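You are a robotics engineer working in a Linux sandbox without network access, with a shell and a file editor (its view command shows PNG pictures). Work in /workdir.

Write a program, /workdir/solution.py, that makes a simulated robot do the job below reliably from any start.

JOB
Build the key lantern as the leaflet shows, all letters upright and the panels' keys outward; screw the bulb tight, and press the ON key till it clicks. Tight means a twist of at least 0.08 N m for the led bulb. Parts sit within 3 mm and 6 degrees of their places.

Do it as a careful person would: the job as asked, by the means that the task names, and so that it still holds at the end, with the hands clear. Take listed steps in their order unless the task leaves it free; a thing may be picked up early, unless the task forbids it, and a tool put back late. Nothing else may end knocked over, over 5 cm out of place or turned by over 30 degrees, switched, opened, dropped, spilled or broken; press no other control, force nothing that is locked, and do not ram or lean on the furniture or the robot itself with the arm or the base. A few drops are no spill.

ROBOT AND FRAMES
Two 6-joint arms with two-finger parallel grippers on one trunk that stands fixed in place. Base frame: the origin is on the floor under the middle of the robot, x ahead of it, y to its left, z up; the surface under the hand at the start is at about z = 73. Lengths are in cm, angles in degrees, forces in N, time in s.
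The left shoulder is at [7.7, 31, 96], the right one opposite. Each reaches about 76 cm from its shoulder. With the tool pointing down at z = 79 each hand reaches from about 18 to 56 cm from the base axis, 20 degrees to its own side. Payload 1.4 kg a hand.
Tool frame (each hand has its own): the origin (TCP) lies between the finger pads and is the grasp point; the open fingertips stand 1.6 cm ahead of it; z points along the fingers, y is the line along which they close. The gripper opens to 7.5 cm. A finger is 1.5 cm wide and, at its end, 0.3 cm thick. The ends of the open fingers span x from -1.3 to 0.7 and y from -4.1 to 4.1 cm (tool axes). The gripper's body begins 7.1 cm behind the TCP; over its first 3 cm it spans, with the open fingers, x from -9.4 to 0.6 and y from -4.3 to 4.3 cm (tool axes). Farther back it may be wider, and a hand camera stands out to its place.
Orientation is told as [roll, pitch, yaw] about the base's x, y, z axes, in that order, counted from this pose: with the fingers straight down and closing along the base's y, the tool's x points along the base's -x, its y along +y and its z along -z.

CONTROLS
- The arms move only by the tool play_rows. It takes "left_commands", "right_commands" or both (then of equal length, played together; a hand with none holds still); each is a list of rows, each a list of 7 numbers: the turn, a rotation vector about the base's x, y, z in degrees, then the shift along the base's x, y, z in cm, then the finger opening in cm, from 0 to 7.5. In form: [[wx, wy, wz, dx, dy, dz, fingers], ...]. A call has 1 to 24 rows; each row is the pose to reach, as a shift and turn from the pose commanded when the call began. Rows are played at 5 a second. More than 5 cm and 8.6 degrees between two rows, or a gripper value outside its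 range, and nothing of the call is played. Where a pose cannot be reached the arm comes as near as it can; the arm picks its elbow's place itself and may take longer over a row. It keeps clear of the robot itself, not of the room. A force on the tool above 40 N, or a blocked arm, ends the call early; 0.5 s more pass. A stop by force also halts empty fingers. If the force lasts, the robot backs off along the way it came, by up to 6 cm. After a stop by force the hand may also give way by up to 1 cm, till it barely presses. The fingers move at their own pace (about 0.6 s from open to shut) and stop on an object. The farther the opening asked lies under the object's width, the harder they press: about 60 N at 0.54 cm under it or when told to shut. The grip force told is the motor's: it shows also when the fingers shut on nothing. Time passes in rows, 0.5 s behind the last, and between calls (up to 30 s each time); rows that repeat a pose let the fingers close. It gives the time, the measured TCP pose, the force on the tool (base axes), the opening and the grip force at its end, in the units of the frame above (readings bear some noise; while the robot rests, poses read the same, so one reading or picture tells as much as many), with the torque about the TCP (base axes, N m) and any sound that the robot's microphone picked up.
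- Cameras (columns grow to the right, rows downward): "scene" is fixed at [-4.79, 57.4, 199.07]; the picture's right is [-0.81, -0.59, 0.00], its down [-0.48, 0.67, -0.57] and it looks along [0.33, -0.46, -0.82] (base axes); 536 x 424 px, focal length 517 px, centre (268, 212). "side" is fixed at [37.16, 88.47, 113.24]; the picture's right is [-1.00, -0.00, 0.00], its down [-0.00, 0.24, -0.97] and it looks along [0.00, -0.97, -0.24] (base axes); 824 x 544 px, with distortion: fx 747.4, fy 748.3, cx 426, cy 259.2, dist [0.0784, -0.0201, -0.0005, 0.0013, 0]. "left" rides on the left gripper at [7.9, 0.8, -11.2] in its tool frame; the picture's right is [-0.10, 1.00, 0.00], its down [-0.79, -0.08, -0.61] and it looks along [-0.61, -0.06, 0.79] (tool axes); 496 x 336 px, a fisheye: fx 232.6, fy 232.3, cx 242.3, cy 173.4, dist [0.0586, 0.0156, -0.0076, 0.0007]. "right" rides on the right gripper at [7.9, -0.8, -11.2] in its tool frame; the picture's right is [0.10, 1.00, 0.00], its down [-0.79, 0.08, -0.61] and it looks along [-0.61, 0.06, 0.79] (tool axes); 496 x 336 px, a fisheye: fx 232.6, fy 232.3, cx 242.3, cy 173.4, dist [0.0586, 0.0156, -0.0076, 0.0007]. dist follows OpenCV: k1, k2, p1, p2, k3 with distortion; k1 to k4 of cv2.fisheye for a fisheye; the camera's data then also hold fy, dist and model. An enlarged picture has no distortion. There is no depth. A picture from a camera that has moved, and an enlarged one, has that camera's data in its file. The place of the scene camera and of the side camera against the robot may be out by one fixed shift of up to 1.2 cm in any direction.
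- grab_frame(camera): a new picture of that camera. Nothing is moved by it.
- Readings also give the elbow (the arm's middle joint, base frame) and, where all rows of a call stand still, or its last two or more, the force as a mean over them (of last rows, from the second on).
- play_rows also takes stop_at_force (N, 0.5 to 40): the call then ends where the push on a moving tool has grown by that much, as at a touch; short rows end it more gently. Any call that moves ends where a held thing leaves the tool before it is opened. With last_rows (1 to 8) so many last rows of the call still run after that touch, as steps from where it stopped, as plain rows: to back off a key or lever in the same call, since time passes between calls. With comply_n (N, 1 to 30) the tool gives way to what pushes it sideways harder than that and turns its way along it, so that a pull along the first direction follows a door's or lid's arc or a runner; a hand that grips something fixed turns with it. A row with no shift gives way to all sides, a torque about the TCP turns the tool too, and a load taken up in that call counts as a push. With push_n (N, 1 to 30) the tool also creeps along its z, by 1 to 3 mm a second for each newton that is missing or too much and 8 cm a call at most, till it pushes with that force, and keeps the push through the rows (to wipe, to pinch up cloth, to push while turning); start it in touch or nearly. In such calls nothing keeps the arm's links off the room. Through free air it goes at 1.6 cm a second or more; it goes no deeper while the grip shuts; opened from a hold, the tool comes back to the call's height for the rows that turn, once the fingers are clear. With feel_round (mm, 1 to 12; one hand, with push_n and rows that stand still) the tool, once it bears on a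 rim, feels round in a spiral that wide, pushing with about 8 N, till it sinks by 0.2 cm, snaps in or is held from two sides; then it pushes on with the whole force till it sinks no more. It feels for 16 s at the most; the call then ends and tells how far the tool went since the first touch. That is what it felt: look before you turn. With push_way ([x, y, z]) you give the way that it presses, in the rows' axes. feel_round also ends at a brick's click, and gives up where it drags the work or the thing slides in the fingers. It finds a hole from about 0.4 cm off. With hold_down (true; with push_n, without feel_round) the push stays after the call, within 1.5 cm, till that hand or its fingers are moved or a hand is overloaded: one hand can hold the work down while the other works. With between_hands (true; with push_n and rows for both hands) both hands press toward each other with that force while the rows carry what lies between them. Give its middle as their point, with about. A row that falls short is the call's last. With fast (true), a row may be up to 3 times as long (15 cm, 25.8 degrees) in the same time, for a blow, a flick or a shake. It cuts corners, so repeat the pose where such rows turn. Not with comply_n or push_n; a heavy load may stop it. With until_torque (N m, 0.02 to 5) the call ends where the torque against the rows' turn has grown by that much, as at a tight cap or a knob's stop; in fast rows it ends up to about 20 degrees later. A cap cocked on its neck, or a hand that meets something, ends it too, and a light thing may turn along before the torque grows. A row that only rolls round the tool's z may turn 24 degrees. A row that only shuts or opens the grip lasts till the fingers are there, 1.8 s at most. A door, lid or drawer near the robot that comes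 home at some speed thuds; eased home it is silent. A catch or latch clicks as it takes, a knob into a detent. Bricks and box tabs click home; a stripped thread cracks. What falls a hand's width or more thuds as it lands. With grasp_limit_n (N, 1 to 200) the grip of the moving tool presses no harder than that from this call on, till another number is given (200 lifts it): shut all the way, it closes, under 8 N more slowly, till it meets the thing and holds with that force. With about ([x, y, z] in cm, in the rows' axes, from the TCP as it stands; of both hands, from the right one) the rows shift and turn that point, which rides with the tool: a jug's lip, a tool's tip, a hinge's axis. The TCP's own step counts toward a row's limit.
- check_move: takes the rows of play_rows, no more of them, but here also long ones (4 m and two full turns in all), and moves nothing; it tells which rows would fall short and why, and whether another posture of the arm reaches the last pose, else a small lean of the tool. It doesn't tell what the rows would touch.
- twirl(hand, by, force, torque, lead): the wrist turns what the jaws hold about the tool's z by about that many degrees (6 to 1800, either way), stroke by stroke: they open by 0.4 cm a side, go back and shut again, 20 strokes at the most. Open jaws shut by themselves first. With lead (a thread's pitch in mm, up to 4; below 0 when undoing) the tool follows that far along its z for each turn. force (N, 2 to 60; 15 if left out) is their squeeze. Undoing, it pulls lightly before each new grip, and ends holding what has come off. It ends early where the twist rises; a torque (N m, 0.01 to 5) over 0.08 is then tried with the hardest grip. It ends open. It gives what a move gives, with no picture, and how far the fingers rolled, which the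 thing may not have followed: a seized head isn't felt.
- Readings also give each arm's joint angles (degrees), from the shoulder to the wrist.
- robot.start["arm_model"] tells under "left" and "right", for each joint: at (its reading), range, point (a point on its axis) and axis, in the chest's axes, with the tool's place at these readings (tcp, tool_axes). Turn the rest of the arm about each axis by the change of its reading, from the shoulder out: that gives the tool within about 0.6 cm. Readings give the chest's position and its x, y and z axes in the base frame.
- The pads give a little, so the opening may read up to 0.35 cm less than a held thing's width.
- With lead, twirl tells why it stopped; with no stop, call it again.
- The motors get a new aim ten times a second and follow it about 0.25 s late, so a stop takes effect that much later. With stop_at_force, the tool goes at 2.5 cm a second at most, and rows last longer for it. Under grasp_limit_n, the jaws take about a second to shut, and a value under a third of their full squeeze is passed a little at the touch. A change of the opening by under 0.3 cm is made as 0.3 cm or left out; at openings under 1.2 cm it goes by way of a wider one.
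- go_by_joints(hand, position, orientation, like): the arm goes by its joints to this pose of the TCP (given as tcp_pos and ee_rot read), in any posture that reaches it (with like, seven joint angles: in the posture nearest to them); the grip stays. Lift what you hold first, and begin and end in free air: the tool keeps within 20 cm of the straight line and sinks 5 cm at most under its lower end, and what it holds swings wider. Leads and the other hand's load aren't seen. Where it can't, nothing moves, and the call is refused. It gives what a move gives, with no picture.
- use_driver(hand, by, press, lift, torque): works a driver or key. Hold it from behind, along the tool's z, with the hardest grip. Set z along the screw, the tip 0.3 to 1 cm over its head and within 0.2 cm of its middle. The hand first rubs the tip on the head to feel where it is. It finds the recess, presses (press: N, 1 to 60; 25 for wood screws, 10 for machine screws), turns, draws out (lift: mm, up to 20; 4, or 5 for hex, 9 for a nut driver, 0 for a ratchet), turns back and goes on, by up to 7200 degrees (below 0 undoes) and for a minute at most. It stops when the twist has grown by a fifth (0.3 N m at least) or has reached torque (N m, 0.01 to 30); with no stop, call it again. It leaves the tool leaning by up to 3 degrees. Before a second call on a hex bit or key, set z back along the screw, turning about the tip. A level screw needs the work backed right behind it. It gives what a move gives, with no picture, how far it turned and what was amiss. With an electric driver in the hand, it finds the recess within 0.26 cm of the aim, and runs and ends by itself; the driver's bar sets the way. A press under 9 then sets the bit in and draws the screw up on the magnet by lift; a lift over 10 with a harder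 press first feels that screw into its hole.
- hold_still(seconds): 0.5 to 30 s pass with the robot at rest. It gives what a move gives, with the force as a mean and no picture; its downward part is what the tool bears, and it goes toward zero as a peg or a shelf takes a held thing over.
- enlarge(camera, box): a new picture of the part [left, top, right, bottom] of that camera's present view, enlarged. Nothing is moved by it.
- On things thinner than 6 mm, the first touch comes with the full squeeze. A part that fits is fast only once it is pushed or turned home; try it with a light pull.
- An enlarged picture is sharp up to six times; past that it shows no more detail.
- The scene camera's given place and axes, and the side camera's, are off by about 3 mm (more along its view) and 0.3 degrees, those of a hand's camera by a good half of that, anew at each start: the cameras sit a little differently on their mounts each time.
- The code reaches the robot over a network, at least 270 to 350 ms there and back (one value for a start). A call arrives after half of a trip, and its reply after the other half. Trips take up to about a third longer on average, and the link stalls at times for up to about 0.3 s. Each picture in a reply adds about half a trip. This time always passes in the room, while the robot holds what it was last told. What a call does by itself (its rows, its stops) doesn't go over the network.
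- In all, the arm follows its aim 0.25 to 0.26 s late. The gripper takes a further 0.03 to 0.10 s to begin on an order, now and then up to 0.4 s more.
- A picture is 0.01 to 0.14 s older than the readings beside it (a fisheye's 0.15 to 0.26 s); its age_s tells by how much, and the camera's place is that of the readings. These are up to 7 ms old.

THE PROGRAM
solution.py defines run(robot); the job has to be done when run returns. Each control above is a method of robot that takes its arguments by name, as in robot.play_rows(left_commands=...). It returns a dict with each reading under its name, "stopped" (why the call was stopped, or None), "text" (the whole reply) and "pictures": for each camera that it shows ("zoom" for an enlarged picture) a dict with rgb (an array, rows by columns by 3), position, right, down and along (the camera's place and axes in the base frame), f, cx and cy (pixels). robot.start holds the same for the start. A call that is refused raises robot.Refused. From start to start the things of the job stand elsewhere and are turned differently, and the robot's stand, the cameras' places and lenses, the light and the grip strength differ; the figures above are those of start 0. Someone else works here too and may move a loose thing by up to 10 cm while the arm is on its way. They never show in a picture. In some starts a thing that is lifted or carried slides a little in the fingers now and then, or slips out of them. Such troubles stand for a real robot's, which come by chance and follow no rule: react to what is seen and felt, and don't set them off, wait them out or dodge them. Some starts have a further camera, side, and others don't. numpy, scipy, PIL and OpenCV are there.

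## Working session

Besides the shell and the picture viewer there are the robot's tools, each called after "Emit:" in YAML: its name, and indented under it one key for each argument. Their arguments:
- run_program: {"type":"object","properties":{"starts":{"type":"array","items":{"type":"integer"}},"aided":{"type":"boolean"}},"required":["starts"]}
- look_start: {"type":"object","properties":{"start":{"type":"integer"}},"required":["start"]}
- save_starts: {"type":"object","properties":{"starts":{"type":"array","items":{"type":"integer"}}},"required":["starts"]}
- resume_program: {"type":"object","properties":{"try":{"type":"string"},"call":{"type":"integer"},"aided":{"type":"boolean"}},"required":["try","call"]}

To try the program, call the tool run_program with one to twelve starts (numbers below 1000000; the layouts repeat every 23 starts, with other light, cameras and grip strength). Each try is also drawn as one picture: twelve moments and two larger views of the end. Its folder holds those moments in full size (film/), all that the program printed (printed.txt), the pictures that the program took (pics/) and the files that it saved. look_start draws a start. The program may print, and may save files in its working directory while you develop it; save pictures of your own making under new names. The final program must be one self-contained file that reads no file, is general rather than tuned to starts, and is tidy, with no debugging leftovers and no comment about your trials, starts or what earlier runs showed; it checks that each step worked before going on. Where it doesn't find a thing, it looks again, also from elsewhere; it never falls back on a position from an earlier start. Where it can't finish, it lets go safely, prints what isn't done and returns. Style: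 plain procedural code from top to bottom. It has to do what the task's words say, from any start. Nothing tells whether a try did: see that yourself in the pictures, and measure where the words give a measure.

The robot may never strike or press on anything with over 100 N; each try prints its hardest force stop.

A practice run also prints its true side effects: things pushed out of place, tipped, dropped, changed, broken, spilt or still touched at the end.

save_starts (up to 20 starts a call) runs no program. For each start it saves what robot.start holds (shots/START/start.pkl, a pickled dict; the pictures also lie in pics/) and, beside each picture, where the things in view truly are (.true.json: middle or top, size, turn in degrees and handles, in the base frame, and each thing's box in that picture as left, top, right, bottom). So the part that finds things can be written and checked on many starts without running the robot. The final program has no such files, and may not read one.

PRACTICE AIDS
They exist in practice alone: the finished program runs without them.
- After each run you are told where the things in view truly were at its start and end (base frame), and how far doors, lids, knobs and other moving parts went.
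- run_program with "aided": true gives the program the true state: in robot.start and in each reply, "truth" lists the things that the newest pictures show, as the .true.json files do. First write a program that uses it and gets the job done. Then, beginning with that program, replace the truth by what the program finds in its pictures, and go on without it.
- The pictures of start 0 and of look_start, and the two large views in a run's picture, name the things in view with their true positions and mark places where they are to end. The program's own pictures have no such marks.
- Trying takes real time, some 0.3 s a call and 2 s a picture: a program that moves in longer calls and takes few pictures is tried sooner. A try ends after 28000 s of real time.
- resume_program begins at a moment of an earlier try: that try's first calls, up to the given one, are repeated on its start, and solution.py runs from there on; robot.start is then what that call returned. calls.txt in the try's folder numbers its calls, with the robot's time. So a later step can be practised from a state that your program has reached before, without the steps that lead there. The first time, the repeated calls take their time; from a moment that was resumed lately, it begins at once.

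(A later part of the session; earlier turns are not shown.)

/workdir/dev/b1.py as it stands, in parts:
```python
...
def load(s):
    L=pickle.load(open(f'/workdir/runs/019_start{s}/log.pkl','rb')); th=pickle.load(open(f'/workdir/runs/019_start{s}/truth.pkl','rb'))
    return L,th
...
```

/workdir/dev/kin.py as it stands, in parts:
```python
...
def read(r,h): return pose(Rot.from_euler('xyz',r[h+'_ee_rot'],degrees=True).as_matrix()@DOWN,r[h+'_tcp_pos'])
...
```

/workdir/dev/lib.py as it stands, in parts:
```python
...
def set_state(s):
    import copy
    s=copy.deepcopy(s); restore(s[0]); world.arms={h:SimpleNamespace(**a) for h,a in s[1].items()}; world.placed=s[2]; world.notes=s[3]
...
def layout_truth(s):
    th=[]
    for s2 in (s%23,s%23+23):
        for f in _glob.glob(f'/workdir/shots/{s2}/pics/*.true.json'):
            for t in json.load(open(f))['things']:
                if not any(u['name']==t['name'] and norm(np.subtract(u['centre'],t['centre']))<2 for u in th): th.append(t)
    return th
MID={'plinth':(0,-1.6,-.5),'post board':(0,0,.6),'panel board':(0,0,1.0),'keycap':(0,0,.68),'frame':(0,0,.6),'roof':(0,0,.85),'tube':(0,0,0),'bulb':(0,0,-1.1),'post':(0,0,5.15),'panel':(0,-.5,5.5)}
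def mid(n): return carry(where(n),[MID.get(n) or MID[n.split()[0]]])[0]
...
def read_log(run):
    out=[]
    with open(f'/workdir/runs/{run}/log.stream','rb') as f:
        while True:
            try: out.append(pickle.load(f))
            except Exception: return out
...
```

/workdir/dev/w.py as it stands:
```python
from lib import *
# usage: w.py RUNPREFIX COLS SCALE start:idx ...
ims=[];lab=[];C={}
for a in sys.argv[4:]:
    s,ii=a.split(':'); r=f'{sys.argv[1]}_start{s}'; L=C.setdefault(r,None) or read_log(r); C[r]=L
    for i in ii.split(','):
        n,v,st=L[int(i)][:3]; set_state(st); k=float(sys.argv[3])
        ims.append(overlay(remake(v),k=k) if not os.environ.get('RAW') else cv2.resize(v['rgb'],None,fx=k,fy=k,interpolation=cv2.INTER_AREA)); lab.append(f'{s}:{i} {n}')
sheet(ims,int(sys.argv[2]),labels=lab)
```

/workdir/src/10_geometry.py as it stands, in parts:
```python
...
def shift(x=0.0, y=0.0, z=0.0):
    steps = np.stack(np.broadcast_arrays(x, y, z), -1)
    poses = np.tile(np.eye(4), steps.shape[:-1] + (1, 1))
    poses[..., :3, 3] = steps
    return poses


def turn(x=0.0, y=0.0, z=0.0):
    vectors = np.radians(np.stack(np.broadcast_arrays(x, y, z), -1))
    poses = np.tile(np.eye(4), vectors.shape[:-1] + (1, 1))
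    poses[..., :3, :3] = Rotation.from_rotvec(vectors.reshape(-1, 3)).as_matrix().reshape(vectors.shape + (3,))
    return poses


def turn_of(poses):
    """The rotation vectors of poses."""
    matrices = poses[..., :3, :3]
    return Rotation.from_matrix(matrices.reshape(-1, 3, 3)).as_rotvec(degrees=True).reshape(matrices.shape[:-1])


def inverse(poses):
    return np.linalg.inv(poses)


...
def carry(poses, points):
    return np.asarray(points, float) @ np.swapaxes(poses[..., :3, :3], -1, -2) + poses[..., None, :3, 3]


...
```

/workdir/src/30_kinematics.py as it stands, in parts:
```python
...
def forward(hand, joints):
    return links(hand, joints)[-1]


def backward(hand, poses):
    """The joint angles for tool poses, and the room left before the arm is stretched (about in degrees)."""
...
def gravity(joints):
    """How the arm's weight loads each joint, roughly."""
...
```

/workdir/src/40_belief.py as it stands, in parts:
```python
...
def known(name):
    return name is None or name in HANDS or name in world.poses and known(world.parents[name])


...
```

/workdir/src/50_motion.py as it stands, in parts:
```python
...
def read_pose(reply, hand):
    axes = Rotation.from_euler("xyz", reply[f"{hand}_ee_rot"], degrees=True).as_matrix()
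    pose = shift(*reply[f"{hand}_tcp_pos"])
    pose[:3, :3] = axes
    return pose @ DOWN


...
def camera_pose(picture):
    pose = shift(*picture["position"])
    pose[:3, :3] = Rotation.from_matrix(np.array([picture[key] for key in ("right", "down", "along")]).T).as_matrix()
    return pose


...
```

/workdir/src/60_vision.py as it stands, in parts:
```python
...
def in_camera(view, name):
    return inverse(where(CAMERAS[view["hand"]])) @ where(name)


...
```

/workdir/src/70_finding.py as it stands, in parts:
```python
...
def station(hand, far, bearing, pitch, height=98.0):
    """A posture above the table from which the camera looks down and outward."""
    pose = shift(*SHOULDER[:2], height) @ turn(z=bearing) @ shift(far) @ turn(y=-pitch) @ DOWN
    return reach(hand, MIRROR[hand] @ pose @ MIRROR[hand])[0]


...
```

```bash
cd /workdir/dev; cat > q1.py <<'E'
from lib import *
run=sys.argv[1]; L=read_log(run); s=int(run.split('start')[1]); th=layout_truth(s)
for i,e in enumerate(L):
    set_state(e[2]); err=lambda n:(mid(n)-[t for t in th if n in t['name']][0]['centre']).round(1) if known(n) else ''
    print(i,e[0][:22].ljust(22),np.array(e[3]) if isinstance(e[3],list) else '',e[1]['hand'][0] if e[1] else '',err('plinth'),err('post board'),world.errors['left'][0].round(1),world.errors['right'][0].round(1))
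E
python q1.py 021_start15 | cut -c1-170; grep -E "board|plinth|leaf" ../runs/021_start22/log.txt; ls ../runs/021_start19/pics | head -50 | tr '\n' ' '
```

```text
0 identify plinth        [  0.17 -20.44] r [-6.1 -6.1  0. ]  [0. 0. 0. 0. 0. 0.] [-0.3  1.5  1.7  4.4 -1.   1.4]
1 identify plinth        [ 0.88 48.73] r [1.9 1.5 0. ]  [0. 0. 0. 0. 0. 0.] [ 0.6 -0.9 -0.2 -7.2  0.4 -2.1]
2 identify leaflet       [ 0.95 24.24] r [2.  1.4 0. ]  [0. 0. 0. 0. 0. 0.] [ 0.5 -0.9 -0.2 -7.2  0.4 -2.1]
3 identify roof          [ 0.64 19.33] r [2.  1.5 0. ]  [0. 0. 0. 0. 0. 0.] [ 0.5 -0.8 -0.2 -7.2  0.4 -2.1]
4 identify keycap        [0.78 0.11] r [2.  1.4 0. ]  [0. 0. 0. 0. 0. 0.] [ 0.5 -0.8 -0.2 -7.2  0.4 -2.1]
5 identify bulb          [ 0.32 -1.67] r [3.  1.1 0. ]  [0. 0. 0. 0. 0. 0.] [ 1.3 -0.2 -0.6 -7.9  1.   0.5]
6 identify panel board   [ 0.76 68.07] r [3.3 1.4 0. ]  [0. 0. 0. 0. 0. 0.] [ 1.3 -0.1 -0.9 -7.6  1.   1. ]
7 identify tube          [ 0.91 24.74] r [3.3 1.4 0. ]  [0. 0. 0. 0. 0. 0.] [ 1.3 -0.1 -0.9 -7.6  1.   1. ]
8 identify bulb          [0.74 5.04] r [3.3 1.4 0. ]  [0. 0. 0. 0. 0. 0.] [ 1.4 -0.1 -0.9 -7.6  1.   1. ]
9 identify post board    [ 0.41 -3.8 ] l [ 2.1  2.7 -0. ] [3.8 2.6 0. ] [-4.  -0.1 -0.4  1.  -2.8 -2.2] [ 3.4  0.4 -1.4 -7.1  1.   0.3]
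10 identify frame         [ 0.67 29.47] l [ 2.1  2.6 -0. ]  [-4.  -0.  -0.4  0.9 -2.8 -2.2] [ 3.3  0.4 -1.4 -7.1  1.   0.3]
11 identify post board    [0.48 1.95] r [ 2.3  2.8 -0. ] [4.  2.7 0.1] [-4.1  0.  -0.4  1.  -2.8 -2.2] [ 3.4  1.1 -1.8 -7.1  1.1  0.2]
12 identify post board    [ 0.64 30.01] r [ 2.2  2.9 -0.2] [5.5 3.  0.5] [-4.1  0.1 -0.4  1.  -2.6 -2.3] [ 3.6  0.8 -0.9 -7.9  0.8  0.3]
13 identify keycap        [0.9  1.18] r [ 2.2  2.9 -0.2] [5.5 3.  0.5] [-4.1  0.1 -0.4  1.  -2.6 -2.3] [ 3.6  0.8 -0.9 -7.9  0.8  0.3]
14 identify keycap        [0.58 0.79] r [ 2.2  2.9 -0.2] [5.5 3.  0.5] [-4.1  0.1 -0.4  1.  -2.6 -2.3] [ 3.6  0.8 -0.9 -8.   0.9  0.3]
15 identify keycap        [0.76 1.52] r [ 2.2  2.9 -0.2] [5.5 3.  0.5] [-4.1  0.1 -0.4  1.  -2.6 -2.3] [ 3.6  0.8 -0.9 -8.   0.9  0.3]
16 examined keycap         r [ 2.2  2.9 -0.2] [5.5 3.  0.5] [-4.1  0.1 -0.4  1.  -2.6 -2.3] [ 3.6  0.8 -0.9 -8.1  0.9  0.3]
17 identify frame         [ 0.74 35.09] r [ 2.2  2.9 -0.2] [5.5 3.  0.5] [-4.1  0.1 -0.4  1.  -2.6 -2.3] [ 3.6  0.8 -0.9 -8.1  0.9  0.3]
18 examined frame          r [ 2.2  2.9 -0.2] [5.5 3.  0.5] [-4.1  0.1 -0.4  1.  -2.6 -2.3] [ 3.6  0.8 -0.8 -8.1  1.   0.2]
19 identify roof          [ 0.81 35.56] r [ 2.2  2.9 -0.2] [5.5 3.  0.5] [-4.1  0.1 -0.4  1.  -2.6 -2.3] [ 3.6  0.8 -0.7 -8.1  1.   0.2]
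20 examined roof           r [ 2.2  2.9 -0.2] [5.5 3.  0.5] [-4.1  0.1 -0.4  1.  -2.6 -2.3] [ 3.6  0.7 -0.7 -8.   1.1  0.2]
21 identify bulb          [0.82 6.92] l [ 2.2  2.9 -0.2] [5.5 3.  0.5] [-4.1  0.1 -0.4  1.  -2.6 -2.3] [ 3.6  0.7 -0.7 -8.   1.1  0.2]
22 examined bulb           l [ 2.2  2.9 -0.2] [5.5 3.  0.5] [-4.1  0.2 -0.4  0.9 -2.6 -2.3] [ 3.6  0.7 -0.7 -8.   1.1  0.2]
23 identify tube          [ 0.84 20.54] l [ 2.2  2.9 -0.2] [5.5 3.  0.5] [-4.1  0.2 -0.4  0.9 -2.6 -2.3] [ 3.6  0.7 -0.7 -8.   1.1  0.2]
24 examined tube           l [ 2.2  2.9 -0.2] [5.5 3.  0.5] [-4.1  0.2 -0.4  0.8 -2.6 -2.3] [ 3.6  0.7 -0.7 -8.   1.1  0.2]
25 done None                [ 2.2  2.9 -0.2] [5.5 3.  0.5] [-4.1  0.2 -0.4  0.8 -2.6 -2.3] [ 3.6  0.7 -0.7 -8.   1.1  0.2]
  0 c5 t=8 identify leaflet [ 0.97 23.72]
  1 c8 t=11 identify plinth [ 0.89 13.28]
  8 c19 t=28 identify panel board [ 0.75 61.26]
000_left.json 000_left.png 000_right.json 000_right.png 000_scene.json 000_scene.png 000_side.json 000_side.png 006_right.json 006_right.png 007_zoom.json 007_zoom.png 008_zoom.json 008_zoom.png 009_zoom.json 009_zoom.png 012_right.json 012_right.png 013_zoom.json 013_zoom.png 015_right.json 015_right.png 016_zoom.json 016_zoom.png 019_right.json 019_right.png 020_zoom.json 020_zoom.png 022_zoom.json 022_zoom.png 026_left.json 026_left.png 027_zoom.json 027_zoom.png 030_left.json 030_left.png 032_left.json 032_left.png 035_left.json 035_left.png 039_right.json 039_right.png 042_right.json 042_right.png 044_right.json 044_right.png 047_right.json 047_right.png 051_left.json 051_left.png 
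```

```bash
cd /workdir/dev; cat > q2.py <<'E'
from lib import *
from scipy.optimize import least_squares
def fit(run):
    L=read_log(run); s=int(run.split('start')[1]); th=layout_truth(s); D={h:[] for h in HANDS}
    for e in L:
        if not e[1] or (e[0].startswith('identify') and e[3][0]<.65): continue
        n=e[0].split(' ',1)[1]; t=[t for t in th if n in t['name']]
        if not t or n=='leaflet': continue
        set_state(e[2]); h=e[1]['hand']; D[h].append((n,world.arms[h].read.copy(),in_camera(e[1],n),t[0],world.arms[h].mount))
    set_state(L[-1][2])
    for h in HANDS:
        def res(x):
            r=list(x[:6]/3)+list(x[6:]/1.5)
            for n,q,P,t,M in D[h]:
                W=forward(h,q+x[:6]+x[6:]*gravity(q))@M@P; r+=list((carry(W,[MID[n]])[0]-t['centre'])/(.25 if n not in('roof','bulb','keycap') else .5))
                if n in SUPPORTS: r+=list(turn_of(W@inverse(turn(z=t['yaw'])))/.5)
                elif t['tilt']<1: r+=list(np.degrees(W[:2,2])*np.sign(W[2,2])/1.5)
            return r
        o=least_squares(res,np.zeros(12),loss='soft_l1'); print(s,h[0],len(D[h]),'true',o.x[:6].round(1),o.x[7:10].round(1),'rms %.1f'%np.sqrt(np.mean(o.fun**2)),'est',world.errors[h][0].round(1),world.errors[h][1][1:4].round(1))
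for r in sys.argv[1:]: fit(r)
E
python q2.py 021_start{15,1,2,3,5,6,13,14}
```

```text
15 l 5 true [-1.   0.6 -1.4  1.4 -2.9 -2.5] [0.3 0.1 0.2] rms 0.4 est [-4.1  0.2 -0.4  0.8 -2.6 -2.3] [ 0.2 -0.1  0. ]
15 r 12 true [-0.9 -8.6  8.5 -9.7  0.8 -1.1] [ 2.8 -0.   0.1] rms 5.6 est [ 3.6  0.7 -0.7 -8.   1.1  0.2] [-0.8 -0.6 -0.1]
1 l 5 true [-0.2 -0.1 -0.2  0.1 -0.8 -5.9] [0.3 0.1 0.1] rms 0.5 est [ 1.7  0.5 -1.   1.1 -0.5 -5.6] [ 0.3 -0.2  0.1]
1 r 12 true [-0.2  3.1 -3.2  4.3  0.7 -2.7] [-1.1  0.3  0.5] rms 1.0 est [-0.8 -0.1  0.1  3.8  0.2 -1.9] [ 0.4 -0.   0.4]
2 l 5 true [-1.   0.8 -0.7  1.2 -0.2  2.4] [ 0.1  0.2 -0. ] rms 0.5 est [ 0.  -0.  -0.3  2.7 -0.5  3.8] [ 0.6 -0.3  0.1]
2 r 11 true [-0.2  1.5 -1.9  2.5 -0.2  2.7] [-0.7  0.2  0.5] rms 0.8 est [ 0.1  0.  -0.4  2.1 -0.3  2.2] [ 0.5 -0.2  0.1]
3 l 5 true [0.3 0.1 0.1 0.7 1.4 2.3] [-0.4  0.   0. ] rms 0.4 est [ 0.1 -0.6 -0.3  2.3  1.5  1.9] [ 0.4 -0.   0.1]
3 r 12 true [-0.1  1.2 -1.5  1.3 -0.6 -1.3] [-0.4  0.2  0.4] rms 0.7 est [ 0.5  0.3 -0.6  1.3 -0.8 -1.1] [ 0.3 -0.2  0. ]
5 l 4 true [-0.4  0.9 -0.   0.9  0.3 -0.7] [0.  0.2 0.1] rms 0.5 est [-0.4 -0.5  0.6  2.6 -0.2  1.2] [ 0.6 -0.   0. ]
5 r 13 true [-0.7  1.8 -1.9  2.3 -2.5 -0.5] [-0.5  0.1  0.1] rms 0.9 est [ 0.3  1.  -1.1  2.8 -2.3 -0.4] [-0.  -0.2 -0. ]
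6 l 4 true [-0.1 -0.  -0.3  0.1 -0.5  1. ] [0.1 0.  0. ] rms 0.2 est [ 1.  -0.9 -0.7 -0.  -0.4  1.2] [ 1.2 -0.1 -0.1]
6 r 13 true [ 0.5  1.7 -2.2  2.7  2.3  1.5] [-0.5  0.3  0.6] rms 0.9 est [ 0.2 -0.3 -0.5  2.4  2.2  1.7] [0.5 0.1 0.4]
13 l 5 true [ 0.5 -0.1  0.7  0.   1.1 -0.3] [-0.7  0.1 -0.1] rms 0.3 est [ 0.7 -0.4  0.6  1.6  0.6 -0.8] [0.6 0.4 0.4]
13 r 11 true [2.1 0.2 0.  0.3 4.1 1. ] [ 0.1 -0.1 -0. ] rms 0.8 est [ 2.  -0.7  0.4  0.7  4.2  0.4] [0.6 0.2 0.3]
14 l 0 true [0. 0. 0. 0. 0. 0.] [0. 0. 0.] rms 0.0 est [-2.  -0.6 -0.1  2.6  1.2 -1.9] [ 0.9 -0.   0. ]
14 r 7 true [ 0.9 -4.   1.6 -2.8 -0.4  2.5] [2.7 0.2 0. ] rms 0.8 est [ 2.2 -0.4 -0.9 -3.4 -0.7  1.2] [ 0.8 -0.1  0. ]
```

```bash
cd /workdir/dev; cat > q3.py <<'E'
from lib import *
run=sys.argv[1]; L=read_log(run); s=int(run.split('start')[1]); th=layout_truth(s)
for i,e in enumerate(L):
    if not e[1] or (e[0].startswith('identify') and e[3][0]<.6): continue
    n=e[0].split(' ',1)[1]; t=[t for t in th if n in t['name']]
    if not t or n=='leaflet' or e[1]['hand']!='right': continue
    set_state(e[2]); a=world.arms['right']; W=forward('right',a.read)@a.mount@in_camera(e[1],n)
    print(i,n,a.read.round(0),(carry(W,[MID[n]])[0]-t[0]['centre']).round(1),turn_of(W@inverse(turn(z=t[0]['yaw']))).round(1))
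E
python q3.py 021_start15; python w.py 021 4 0.65 15:1,6,12,18
```

```text
1 plinth [-10.  -6. 109.  73.  91.  -0.] [-3.4  1.9 -2.2] [2.3 8.3 0.1]
3 roof [-10.  -6. 109.  73.  91.  -1.] [-3.6  1.9 -2.4] [16.4 -4.7 88.8]
4 keycap [-10.  -6. 109.  73.  91.  -1.] [-2.9  1.6 -4.5] [3.1 9.2 0. ]
6 panel board [31. 46. 42. 88. 88. -1.] [-2.4 -2.8 -1.8] [-3.5  7.8  0.3]
7 tube [31. 46. 42. 88. 88. -1.] [-2.5 -2.8 -3. ] [ 2.3 97.9 -1.2]
8 bulb [31. 46. 42. 88. 88. -1.] [-2.3 -2.7  0.4] [-29.3 -47.1 -32.1]
12 post board [-1. 39. 52. 86. 88. -1.] [-3.2  0.8 -0.2] [0.8 9.9 0.1]
13 keycap [-43.  59.  65.  59.  48.  38.] [ 0.6  2.  -0.6] [ -31.  -101.8   59.8]
15 keycap [-23.  51.  71.  66.  93. 102.] [-0.5  1.4 -0.6] [3.  7.9 0.6]
16 keycap [-41.  41.  95.  40.  62.  74.] [ 0.7  2.4 -0.6] [5.8 8.1 0.1]
17 frame [-52.  17. 121.  66.  56.  53.] [1.3 3.4 1.5] [  3.8   3.2 -91.1]
18 frame [-30.  42.  78.  81.  73.  90.] [-0.5  2.6  2.3] [ -0.2   3.6 -91.2]
19 roof [-69.  47.  91.  53.  46.  75.] [2.4 2.7 1.6] [ 14.8 -13.9  88.8]
20 roof [-49.  49.  60.  82.  80. 109.] [0.5 3.8 1.1] [ 16.5 -10.4  88.4]
```

View /workdir/m.png

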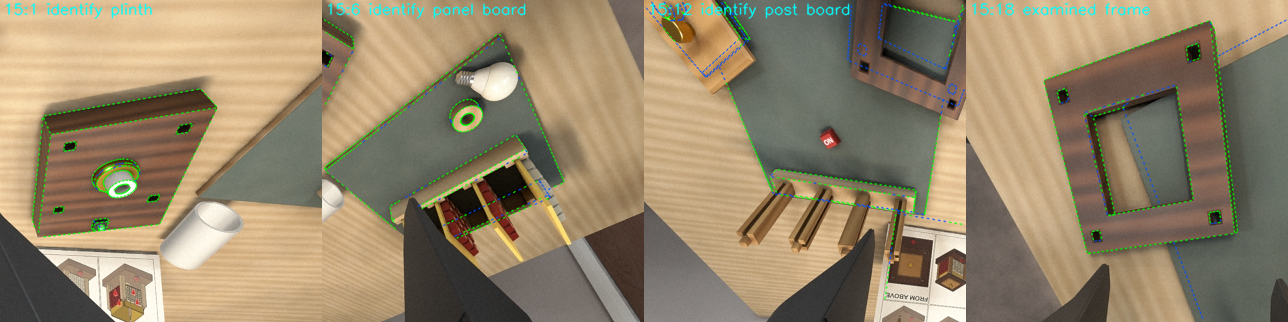

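```bash
cd /workdir/dev; cat > q4.py <<'E'
from lib import *
from scipy.optimize import least_squares
run=sys.argv[1]; L=read_log(run); s=int(run.split('start')[1]); th=layout_truth(s); D=[]
for i in map(int,sys.argv[2:]):
    e=L[i]; n=e[0].split(' ',1)[1]; t=[t for t in th if n in t['name']][0]
    set_state(e[2]); h=e[1]['hand']; D.append((n,world.arms[h].read.copy(),in_camera(e[1],n),t,world.arms[h].mount))
for mode in (0,1,2):
    def res(x,show=False):
        r=list(x[:6]/3)+list(x[6:12]/1.5)+list(x[12:15]/(3 if mode==1 else .01))+list(x[15:18]/(2 if mode==2 else .01))
        for n,q,P,t,M in D:
            W=shift(*x[15:18])@forward(h,q+x[:6]+x[6:12]*gravity(q))@turn(*x[12:15])@M@P; e=carry(W,[MID[n]])[0]-t['centre']; r+=list(e/(.2,.2,.5))
            if n in SUPPORTS: r+=list(turn_of(W@inverse(turn(z=t['yaw'])))/.4)
            if show: print('  ',n,e.round(1),turn_of(W@inverse(turn(z=t['yaw']))).round(1) if n in SUPPORTS else '')
        return r
    o=least_squares(res,np.zeros(18)); print(mode,o.x.round(1),'cost %.1f'%o.cost); 
    if mode==0: res(o.x,True)
E
python q4.py 021_start15 1 6 7 12 15 16 17 18; python -c "
import pickle
s=pickle.load(open('/workdir/shots/15/start.pkl','rb')); print([ (k,v) for k,v in s.items() if 'chest' in k]); print(s['arm_model']['right']['tcp'])
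s=pickle.load(open('/workdir/shots/0/start.pkl','rb')); print([ (k,v) for k,v in s.items() if 'chest' in k])"
```

```text
0 [-0.3 -9.7  7.2 -9.1  0.9 -0.7  0.   3.3  2.8  1.  -0.   0.  -0.  -0.  -0.  -0.  -0.  -0. ] cost 327.9
   plinth [-0.   0.5 -1. ] [-0.3 -0.5  0.4]
   panel board [ 1.3 -1.5  0.5] [-0.7  1.2  0.6]
   tube [ 1.3 -1.5  0.4] 
   post board [ 0.6 -0.2  0.9] [-0.3  2.6  0.4]
   keycap [0.7 0.3 0.7] 
   keycap [1.1 1.3 0.7] 
   frame [1.7 2.1 0.6] 
   frame [0.7 1.2 1.4] 
1 [ 2.  -2.6  0.4 -1.6  4.5  2.9 -0.   0.7  2.2  1.9  0.   0.  -3.7 -6.2 -0.9 -0.  -0.  -0. ] cost 108.6
2 [ 0.6 -2.6  2.2 -8.8  1.   0.6 -0.   0.6 -0.3  0.3 -0.   0.   0.  -0.   0.  -3.2 -0.3 -0.2] cost 18.9
[('chest position', [-0.01, 0.01, 96.0]), ('chest axes', [[1.0, -0.0004, 0.0], [0.0004, 1.0, 0.0], [0.0, 0.0, 1.0]])]
[25.95, -47.02, 5.61]
[('chest position', [-0.02, -0.01, 96.0]), ('chest axes', [[1.0, -0.0004, 0.0], [0.0004, 1.0, 0.0], [0.0, 0.0, 1.0]])]
```

```bash
cd /workdir/dev; python - <<'E'
from lib import *
for s in range(40):
    st=pickle.load(open(f'/workdir/shots/{s}/start.pkl','rb'))
    o=[]
    for h in HANDS:
        q=np.delete(st[f'{h}_joint angles'],2); d=backward(h,read_pose(st,h))[0]-q; M=inverse(read_pose(st,h))@camera_pose(st['pictures'][h]); o+=[np.abs(d).max().round(2),M[:3,3].round(1),turn_of(M).round(0), round(st['pictures'][h]['f'])]
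    if s in(0,1,2,14,15,38) or o[0]>.15 or o[4]>.15: print(s,*o)
E
grep -m3 -E "^(5|6|7|8|9) " ../runs/021_start15/texts.txt | cut -c1-300; python - <<'E'
import json,glob
for f in sorted(glob.glob('/workdir/runs/021_start15/pics/*right.json'))[:3]: print(f[-14:],json.load(open(f)))
E
```

```text
0 0.07 [  7.8   0.8 -11.2] [-28. -31.  92.] 233 0.03 [  7.8  -0.7 -11.2] [-31. -28.  81.] 233
1 0.06 [  7.8   0.8 -11.2] [-28. -31.  92.] 233 0.07 [  7.9  -0.6 -11.2] [-31. -28.  81.] 233
2 0.06 [  7.9   0.8 -11.2] [-28. -31.  92.] 233 0.11 [  8.   -0.8 -11.2] [-30. -28.  81.] 233
14 0.05 [  7.9   0.8 -11.2] [-28. -31.  92.] 233 0.06 [  7.9  -0.7 -11.2] [-31. -28.  81.] 233
15 0.06 [  7.9   0.8 -11.2] [-28. -31.  92.] 233 0.07 [  8.   -0.7 -11.2] [-31. -28.  81.] 233
38 0.05 [  7.9   0.7 -11.2] [-28. -31.  92.] 233 0.15 [  7.8  -0.8 -11.2] [-30. -28.  81.] 233
5 grab_frame {'camera': 'right'} [] taken
6 enlarge {'camera': 'right', 'box': [120.03918370188393, 81.87649207397911, 262.83081867305657, 224.66812704515175]} [] 3.09 times; it has an f, cx and cy of its own
7 play_rows {} [7] t: 11.9 | left_tcp_pos: [21.0, 48.52, 100.12] | left_ee_rot: [0.8, -12.5, 50.0] | left_force: [1.1, 0.3, 1.1] | left_torque: [-0.05, 0.02, 0.02] | left_gripper_width: 7.5 | left_grip_force: 0.1 | right_tcp_pos: [27.43, -34.1, 98.15] | right_ee_rot: [-0.6, -3.9, -9.9] | right_force
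000_right.json {'position': [17.96, -47.62, 112.83], 'right': [-0.0938, 0.9955, -0.0082], 'down': [0.7897, 0.0794, 0.6084], 'along': [0.6063, 0.0506, -0.7936], 'f': 232.6, 'cx': 242.3, 'cy': 173.4, 'fy': 232.3, 'dist': [0.0586, 0.0156, -0.0076, 0.0007], 'model': 'fisheye', 'age_s': 0.225}
006_right.json {'position': [18.51, -23.25, 108.65], 'right': [-0.5856, 0.8104, 0.0122], 'down': [0.6028, 0.4253, 0.675], 'along': [0.5419, 0.4027, -0.7377], 'f': 232.6, 'cx': 242.3, 'cy': 173.4, 'fy': 232.3, 'dist': [0.0586, 0.0156, -0.0076, 0.0007], 'model': 'fisheye', 'age_s': 0.222}
010_right.json {'position': [18.67, -33.22, 108.78], 'right': [0.0752, 0.997, -0.0173], 'down': [0.7473, -0.0449, 0.6629], 'along': [0.6602, -0.0628, -0.7485], 'f': 232.6, 'cx': 242.3, 'cy': 173.4, 'fy': 232.3, 'dist': [0.0586, 0.0156, -0.0076, 0.0007], 'model': 'fisheye', 'age_s': 0.226}
```

```bash
cd /workdir/dev; cat > q4.py <<'E'
from lib import *
from scipy.optimize import least_squares
run=sys.argv[1]; L=read_log(run); s=int(run.split('start')[1]); th=layout_truth(s); D=[]
for i in map(int,sys.argv[2:]):
    e=L[i]; n=e[0].split(' ',1)[1]; t=[t for t in th if n in t['name']][0]
    set_state(e[2]); h=e[1]['hand']; D.append((n,world.arms[h].read.copy(),in_camera(e[1],n),t,world.arms[h].mount)); print(n,t['centre'],end=' ')
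print()
for mode in ('none','toolshift','base','scale','tooltwist'):
    def res(x,show=False):
        r=list(x[:6]/5)+list(x[6:12]/1.5)+list(x[12:]/3); y=x[12:]
        for n,q,P,t,M in D:
            W=(shift(*y[:3]) if mode=='base' else np.eye(4))@forward(h,q*(1+y/50*(mode=='scale'))+x[:6]+x[6:12]*gravity(q))@(shift(*y[:3]) if 'tool' in mode else np.eye(4))@(turn(*y[3:]) if mode=='tooltwist' else np.eye(4))@M@P; e=carry(W,[MID[n]])[0]-t['centre']; r+=list(e/(.2,.2,.5))
            if n in SUPPORTS: r+=list(turn_of(W@inverse(turn(z=t['yaw'])))/.4)
        return r
    o=least_squares(res,np.zeros(18)); print(mode,o.x[:6].round(1),o.x[12:].round(1),'cost %.1f'%o.cost); 
E
python q4.py 021_start15 1 6 7 12 15 16 17 18; grep -E "truly|side eff" ../runs/021_start15/printed.txt | head -3
```

```text
plinth [50.0, -10.5, 75.7] panel board [45.1, 16.4, 74.9] tube [60.8, 4.6, 75.4] post board [48.2, -43.1, 74.5] keycap [49.3, -44.6, 74.6] keycap [49.3, -44.6, 74.6] frame [37.7, -32.8, 74.4] frame [37.7, -32.8, 74.4] 
none [ -0.3 -10.2   7.6  -9.4   0.8  -0.8] [0. 0. 0. 0. 0. 0.] cost 321.3
toolshift [  0.2 -10.7  12.1 -13.5   1.6   0. ] [-0.7  1.  -2.4  0.   0.   0. ] cost 185.9
base [ 0.7 -2.8  2.8 -9.3  1.   0.8] [-3.2 -0.4 -0.1  0.   0.   0. ] cost 14.8
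scale [ 0.1 -8.5 12.3 -7.1  8.4  0.4] [ 2.6  0.7 -1.3 -2.3 -4.2  0.3] cost 59.3
tooltwist [ 1.4 -1.8  3.4 -5.1  3.9  1.1] [ 0.5  0.5 -1.8 -2.8 -6.5  0.4] cost 86.0
```

View /workdir/runs/021_start15/film.png

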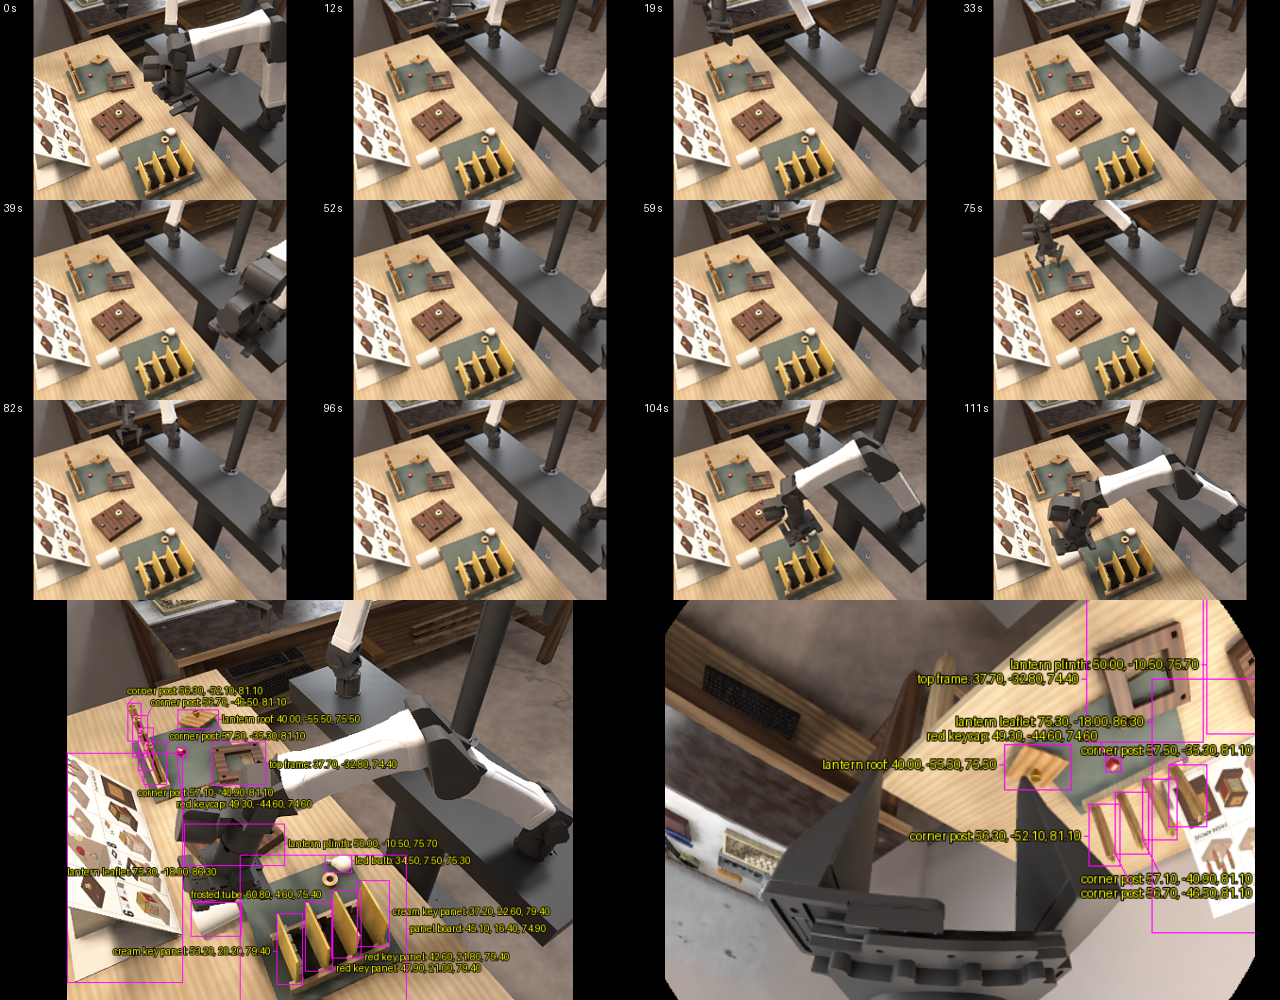

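```bash
cd /workdir/dev; head -20 a9.py | cut -c1-260; ls ../runs | grep 019 | tr '\n' ' '; python - <<'E'
from lib import *
L=pickle.load(open('/workdir/runs/019_start47/log.pkl','rb')); print(len(L),[ (e[0],e[1]['hand'][0] if e[1] else None) for e in L]); print(L[3][3:],len(L[3]))
E
```

```text
from lib import *
from scipy.optimize import least_squares
def gfeat(h,q):
    """gravity torque on each joint from unit masses: tool (at flange+), wrist, forearm, upper"""
    J=jacobian(h,q); up,fo,wr,to=links(h,q)
    def tq(p,k): 
        v=J[3:]+np.cross(J[:3].T,p).T; t=-v[2]*180/np.pi/100*9.81; t[k:]=0; return t
    return tq(carry(to,[(-4,0,-9)])[0],6)*.75+tq(carry(to,[(9,0,-12.5)])[0],6)*.1+tq(carry(wr,[(2,0,-6)])[0],4)*.8+tq(carry(fo,[(13,0,5)])[0],3)*1.0+tq(carry(up,[(0,0,13)])[0],2)*1.5
def log6(T): return np.r_[np.radians(turn_of(T)),T[:3,3]]
def fit(r,mode,slack=.1,show=False):
    D=pickle.load(open(f'/workdir/dev/{r}.pkl','rb')); names=sorted({d['n'] for d in D}); h=D[0]['h']
    W0={d['n']:d['W'] for d in D}
    for d in D:
        d['g']=gfeat(h,d['read']); d['g0']=gravity(d['read']); d['J']=jacobian(h,d['read'])
        A=adjoint(inverse(W0[d['n']]))@d['J']
        C=np.linalg.inv(d['H']+1e-6*np.eye(6))+np.diag([.001]*3+[.01]*3)**2+slack**2*A@A.T
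        d['L']=np.linalg.inv(np.linalg.cholesky(C)); d['A']=A
    def res(p,raw=False):
        off,sag,bl,cam,fr,sc,lin=p[:6],p[6:12],p[12:18],p[18:24],p[24:30],p[30],p[31:37]; R=[]
        for d in D:
019_start47 019_start48 019_start50 019_start51 019_start52 019_start56 019_start59 019_start60 019_start61 019_start62 019_start64 019_start68 16 [('wide', 'r'), ('zoom', 'r'), ('wide', 'r'), ('zoom', 'r'), ('wide', 'r'), ('zoom', 'r'), ('wide', 'r'), ('zoom', 'r'), ('wide', 'l'), ('zoom', 'l'), ('wide', 'l'), ('zoom', 'l'), ('wide', 'l'), ('zoom', 'l'), ('wide', 'l'), ('zoom', 'l')]
() 3
```

```bash
cd /workdir/dev; cat > q5.py <<'E'
from lib import *
from scipy.optimize import least_squares
rows=[]
for run in sorted(os.listdir('../runs')):
    if run[:3] not in('021',): continue
    L=read_log(run); s=int(run.split('start')[1]); th=layout_truth(s); D={h:[] for h in HANDS}
    for e in L:
        if not e[1] or (e[0].startswith('identify') and e[3][0]<.62): continue
        n=e[0].split(' ',1)[1]; t=[t for t in th if n in t['name']]
        if not t or n in('leaflet','roof'): continue
        set_state(e[2]); h=e[1]['hand']; D[h].append((n,world.arms[h].read.copy(),in_camera(e[1],n),t[0],world.arms[h].mount))
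    for h in HANDS:
        if len(D[h])<5: continue
        out=[]
        for sb in (.01,3):
            def res(x):
                r=list(x[:6]/(1.5,1.5,1.5,4,4,4))+list(x[6:12]/1.)+list(x[12:]/sb)
                for n,q,P,t,M in D[h]:
                    W=shift(*x[12:])@forward(h,q+x[:6]+x[6:12]*gravity(q))@M@P; r+=list((carry(W,[MID[n]])[0]-t['centre'])/(.25 if n not in('bulb','keycap') else .5))
                    if n in SUPPORTS: r+=list(turn_of(W@inverse(turn(z=t['yaw'])))/.5)
                    elif t['tilt']<1 and n!='keycap': r+=list(np.degrees(W[:2,2])*np.sign(W[2,2])/1.)
                return r
            o=least_squares(res,np.zeros(15),loss='soft_l1'); out.append(o.cost)
        q=station(h,40,-10,0,80); e=forward(h,q+o.x[:6]+o.x[6:12]*gravity(q))[:3,3]-forward(h,q)[:3,3]
        print('%2d'%s,h[0],'%2d'%len(D[h]),'cost %5.1f %5.1f'%tuple(out),o.x[:6].round(1),o.x[7:10].round(1),'shift',o.x[12:].round(1),'tcp err',e.round(1))
E
python q5.py
```

```text
 1 l  5 cost   1.9   1.8 [-0.1  0.2  0.1 -0.  -0.9 -6.1] [0.2 0.1 0. ] shift [0.2 0.1 0.2] tcp err [-0.1  0.3 -0.3]
 1 r 10 cost  20.5   7.2 [ 0.8  0.   0.3  3.3  0.4 -1.9] [0.3 0.3 0.2] shift [ 1.6 -0.6  0.4] tcp err [-1.7 -0.  -0. ]
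13 l  5 cost   1.1   0.4 [ 0.3 -0.1  0.4  1.3  0.8 -1.1] [-0.2  0.1  0. ] shift [ 0.7 -0.  -0.1] tcp err [-0.7  0.2  0.2]
13 r  8 cost  12.0   6.3 [ 1.3 -0.6  0.2  1.   4.1  0.2] [ 0.2 -0.   0.1] shift [ 0.6  0.5 -0.3] tcp err [-0.3 -0.3  0.3]
14 r  7 cost  15.0   6.7 [ 0.  -0.6 -0.8 -3.2 -0.5  1.6] [ 0.9 -0.1  0. ] shift [-1.6 -0.1 -0.2] tcp err [ 1.7  0.6 -0.1]
15 l  5 cost   2.1   1.5 [-0.7 -0.1 -0.8  2.  -3.1 -1.8] [0.2 0.  0.1] shift [ 0.6  0.3 -0.4] tcp err [-0.4 -0.2  0.4]
15 r 11 cost  88.7  13.7 [ 0.4 -1.5  0.9 -8.3  1.   0.5] [ 0.6 -0.2  0. ] shift [-3.4 -0.2  0. ] tcp err [ 3.2  0.6 -0.1]
19 r  5 cost 453.2 451.5 [-4.5  0.5  0.6 -2.2 -2.1 -2.3] [ 0.3  0.1 -0.1] shift [-1.   1.5  0.9] tcp err [ 0.7 -2.6 -0.9]
 2 l  5 cost   3.2   1.6 [-0.3  0.1 -0.1  1.9 -0.4  3.9] [0.3 0.1 0. ] shift [ 0.8  0.3 -0.2] tcp err [-0.9 -0.  -0. ]
 2 r 10 cost  15.3   9.6 [-0.   0.7 -0.7  2.  -0.4  2.3] [0.  0.2 0.2] shift [ 0.7 -0.2  0.3] tcp err [-0.7  0.2 -0.1]
22 r  6 cost   5.3   3.9 [ 0.2 -0.4  0.2  0.8  0.4 -4.9] [ 0.5  0.  -0. ] shift [0.2 0.3 0.4] tcp err [-0.4 -0.4 -0.1]
 3 l  5 cost   2.5   1.0 [ 0.6 -0.   0.5  1.   1.7  2.3] [0.  0.1 0. ] shift [ 0.6 -0.   0.5] tcp err [-0.7  0.  -0.1]
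 3 r 10 cost   9.8   6.7 [ 0.2 -0.3 -0.1  1.3 -0.4 -1. ] [0.2 0.  0.1] shift [ 0.6 -0.  -0. ] tcp err [-0.5  0.1  0.3]
 5 r 10 cost  17.9   4.7 [-0.4 -0.1  0.1  1.9 -2.5 -0.7] [0.2 0.1 0. ] shift [ 1.  -0.4  0.1] tcp err [-1.   0.3  0. ]
 6 r 11 cost  17.3   9.9 [ 0.6 -0.4 -0.2  2.6  2.2  1.3] [0.4 0.1 0.2] shift [1.  0.1 0.1] tcp err [-1.  -0.3  0.3]
 7 r 11 cost  15.0  14.6 [ 0.1  0.3 -0.3  0.1  0.   0.9] [ 0.1 -0.1  0. ] shift [-0.1  0.3  0.1] tcp err [-0.   0.1 -0.2]
```

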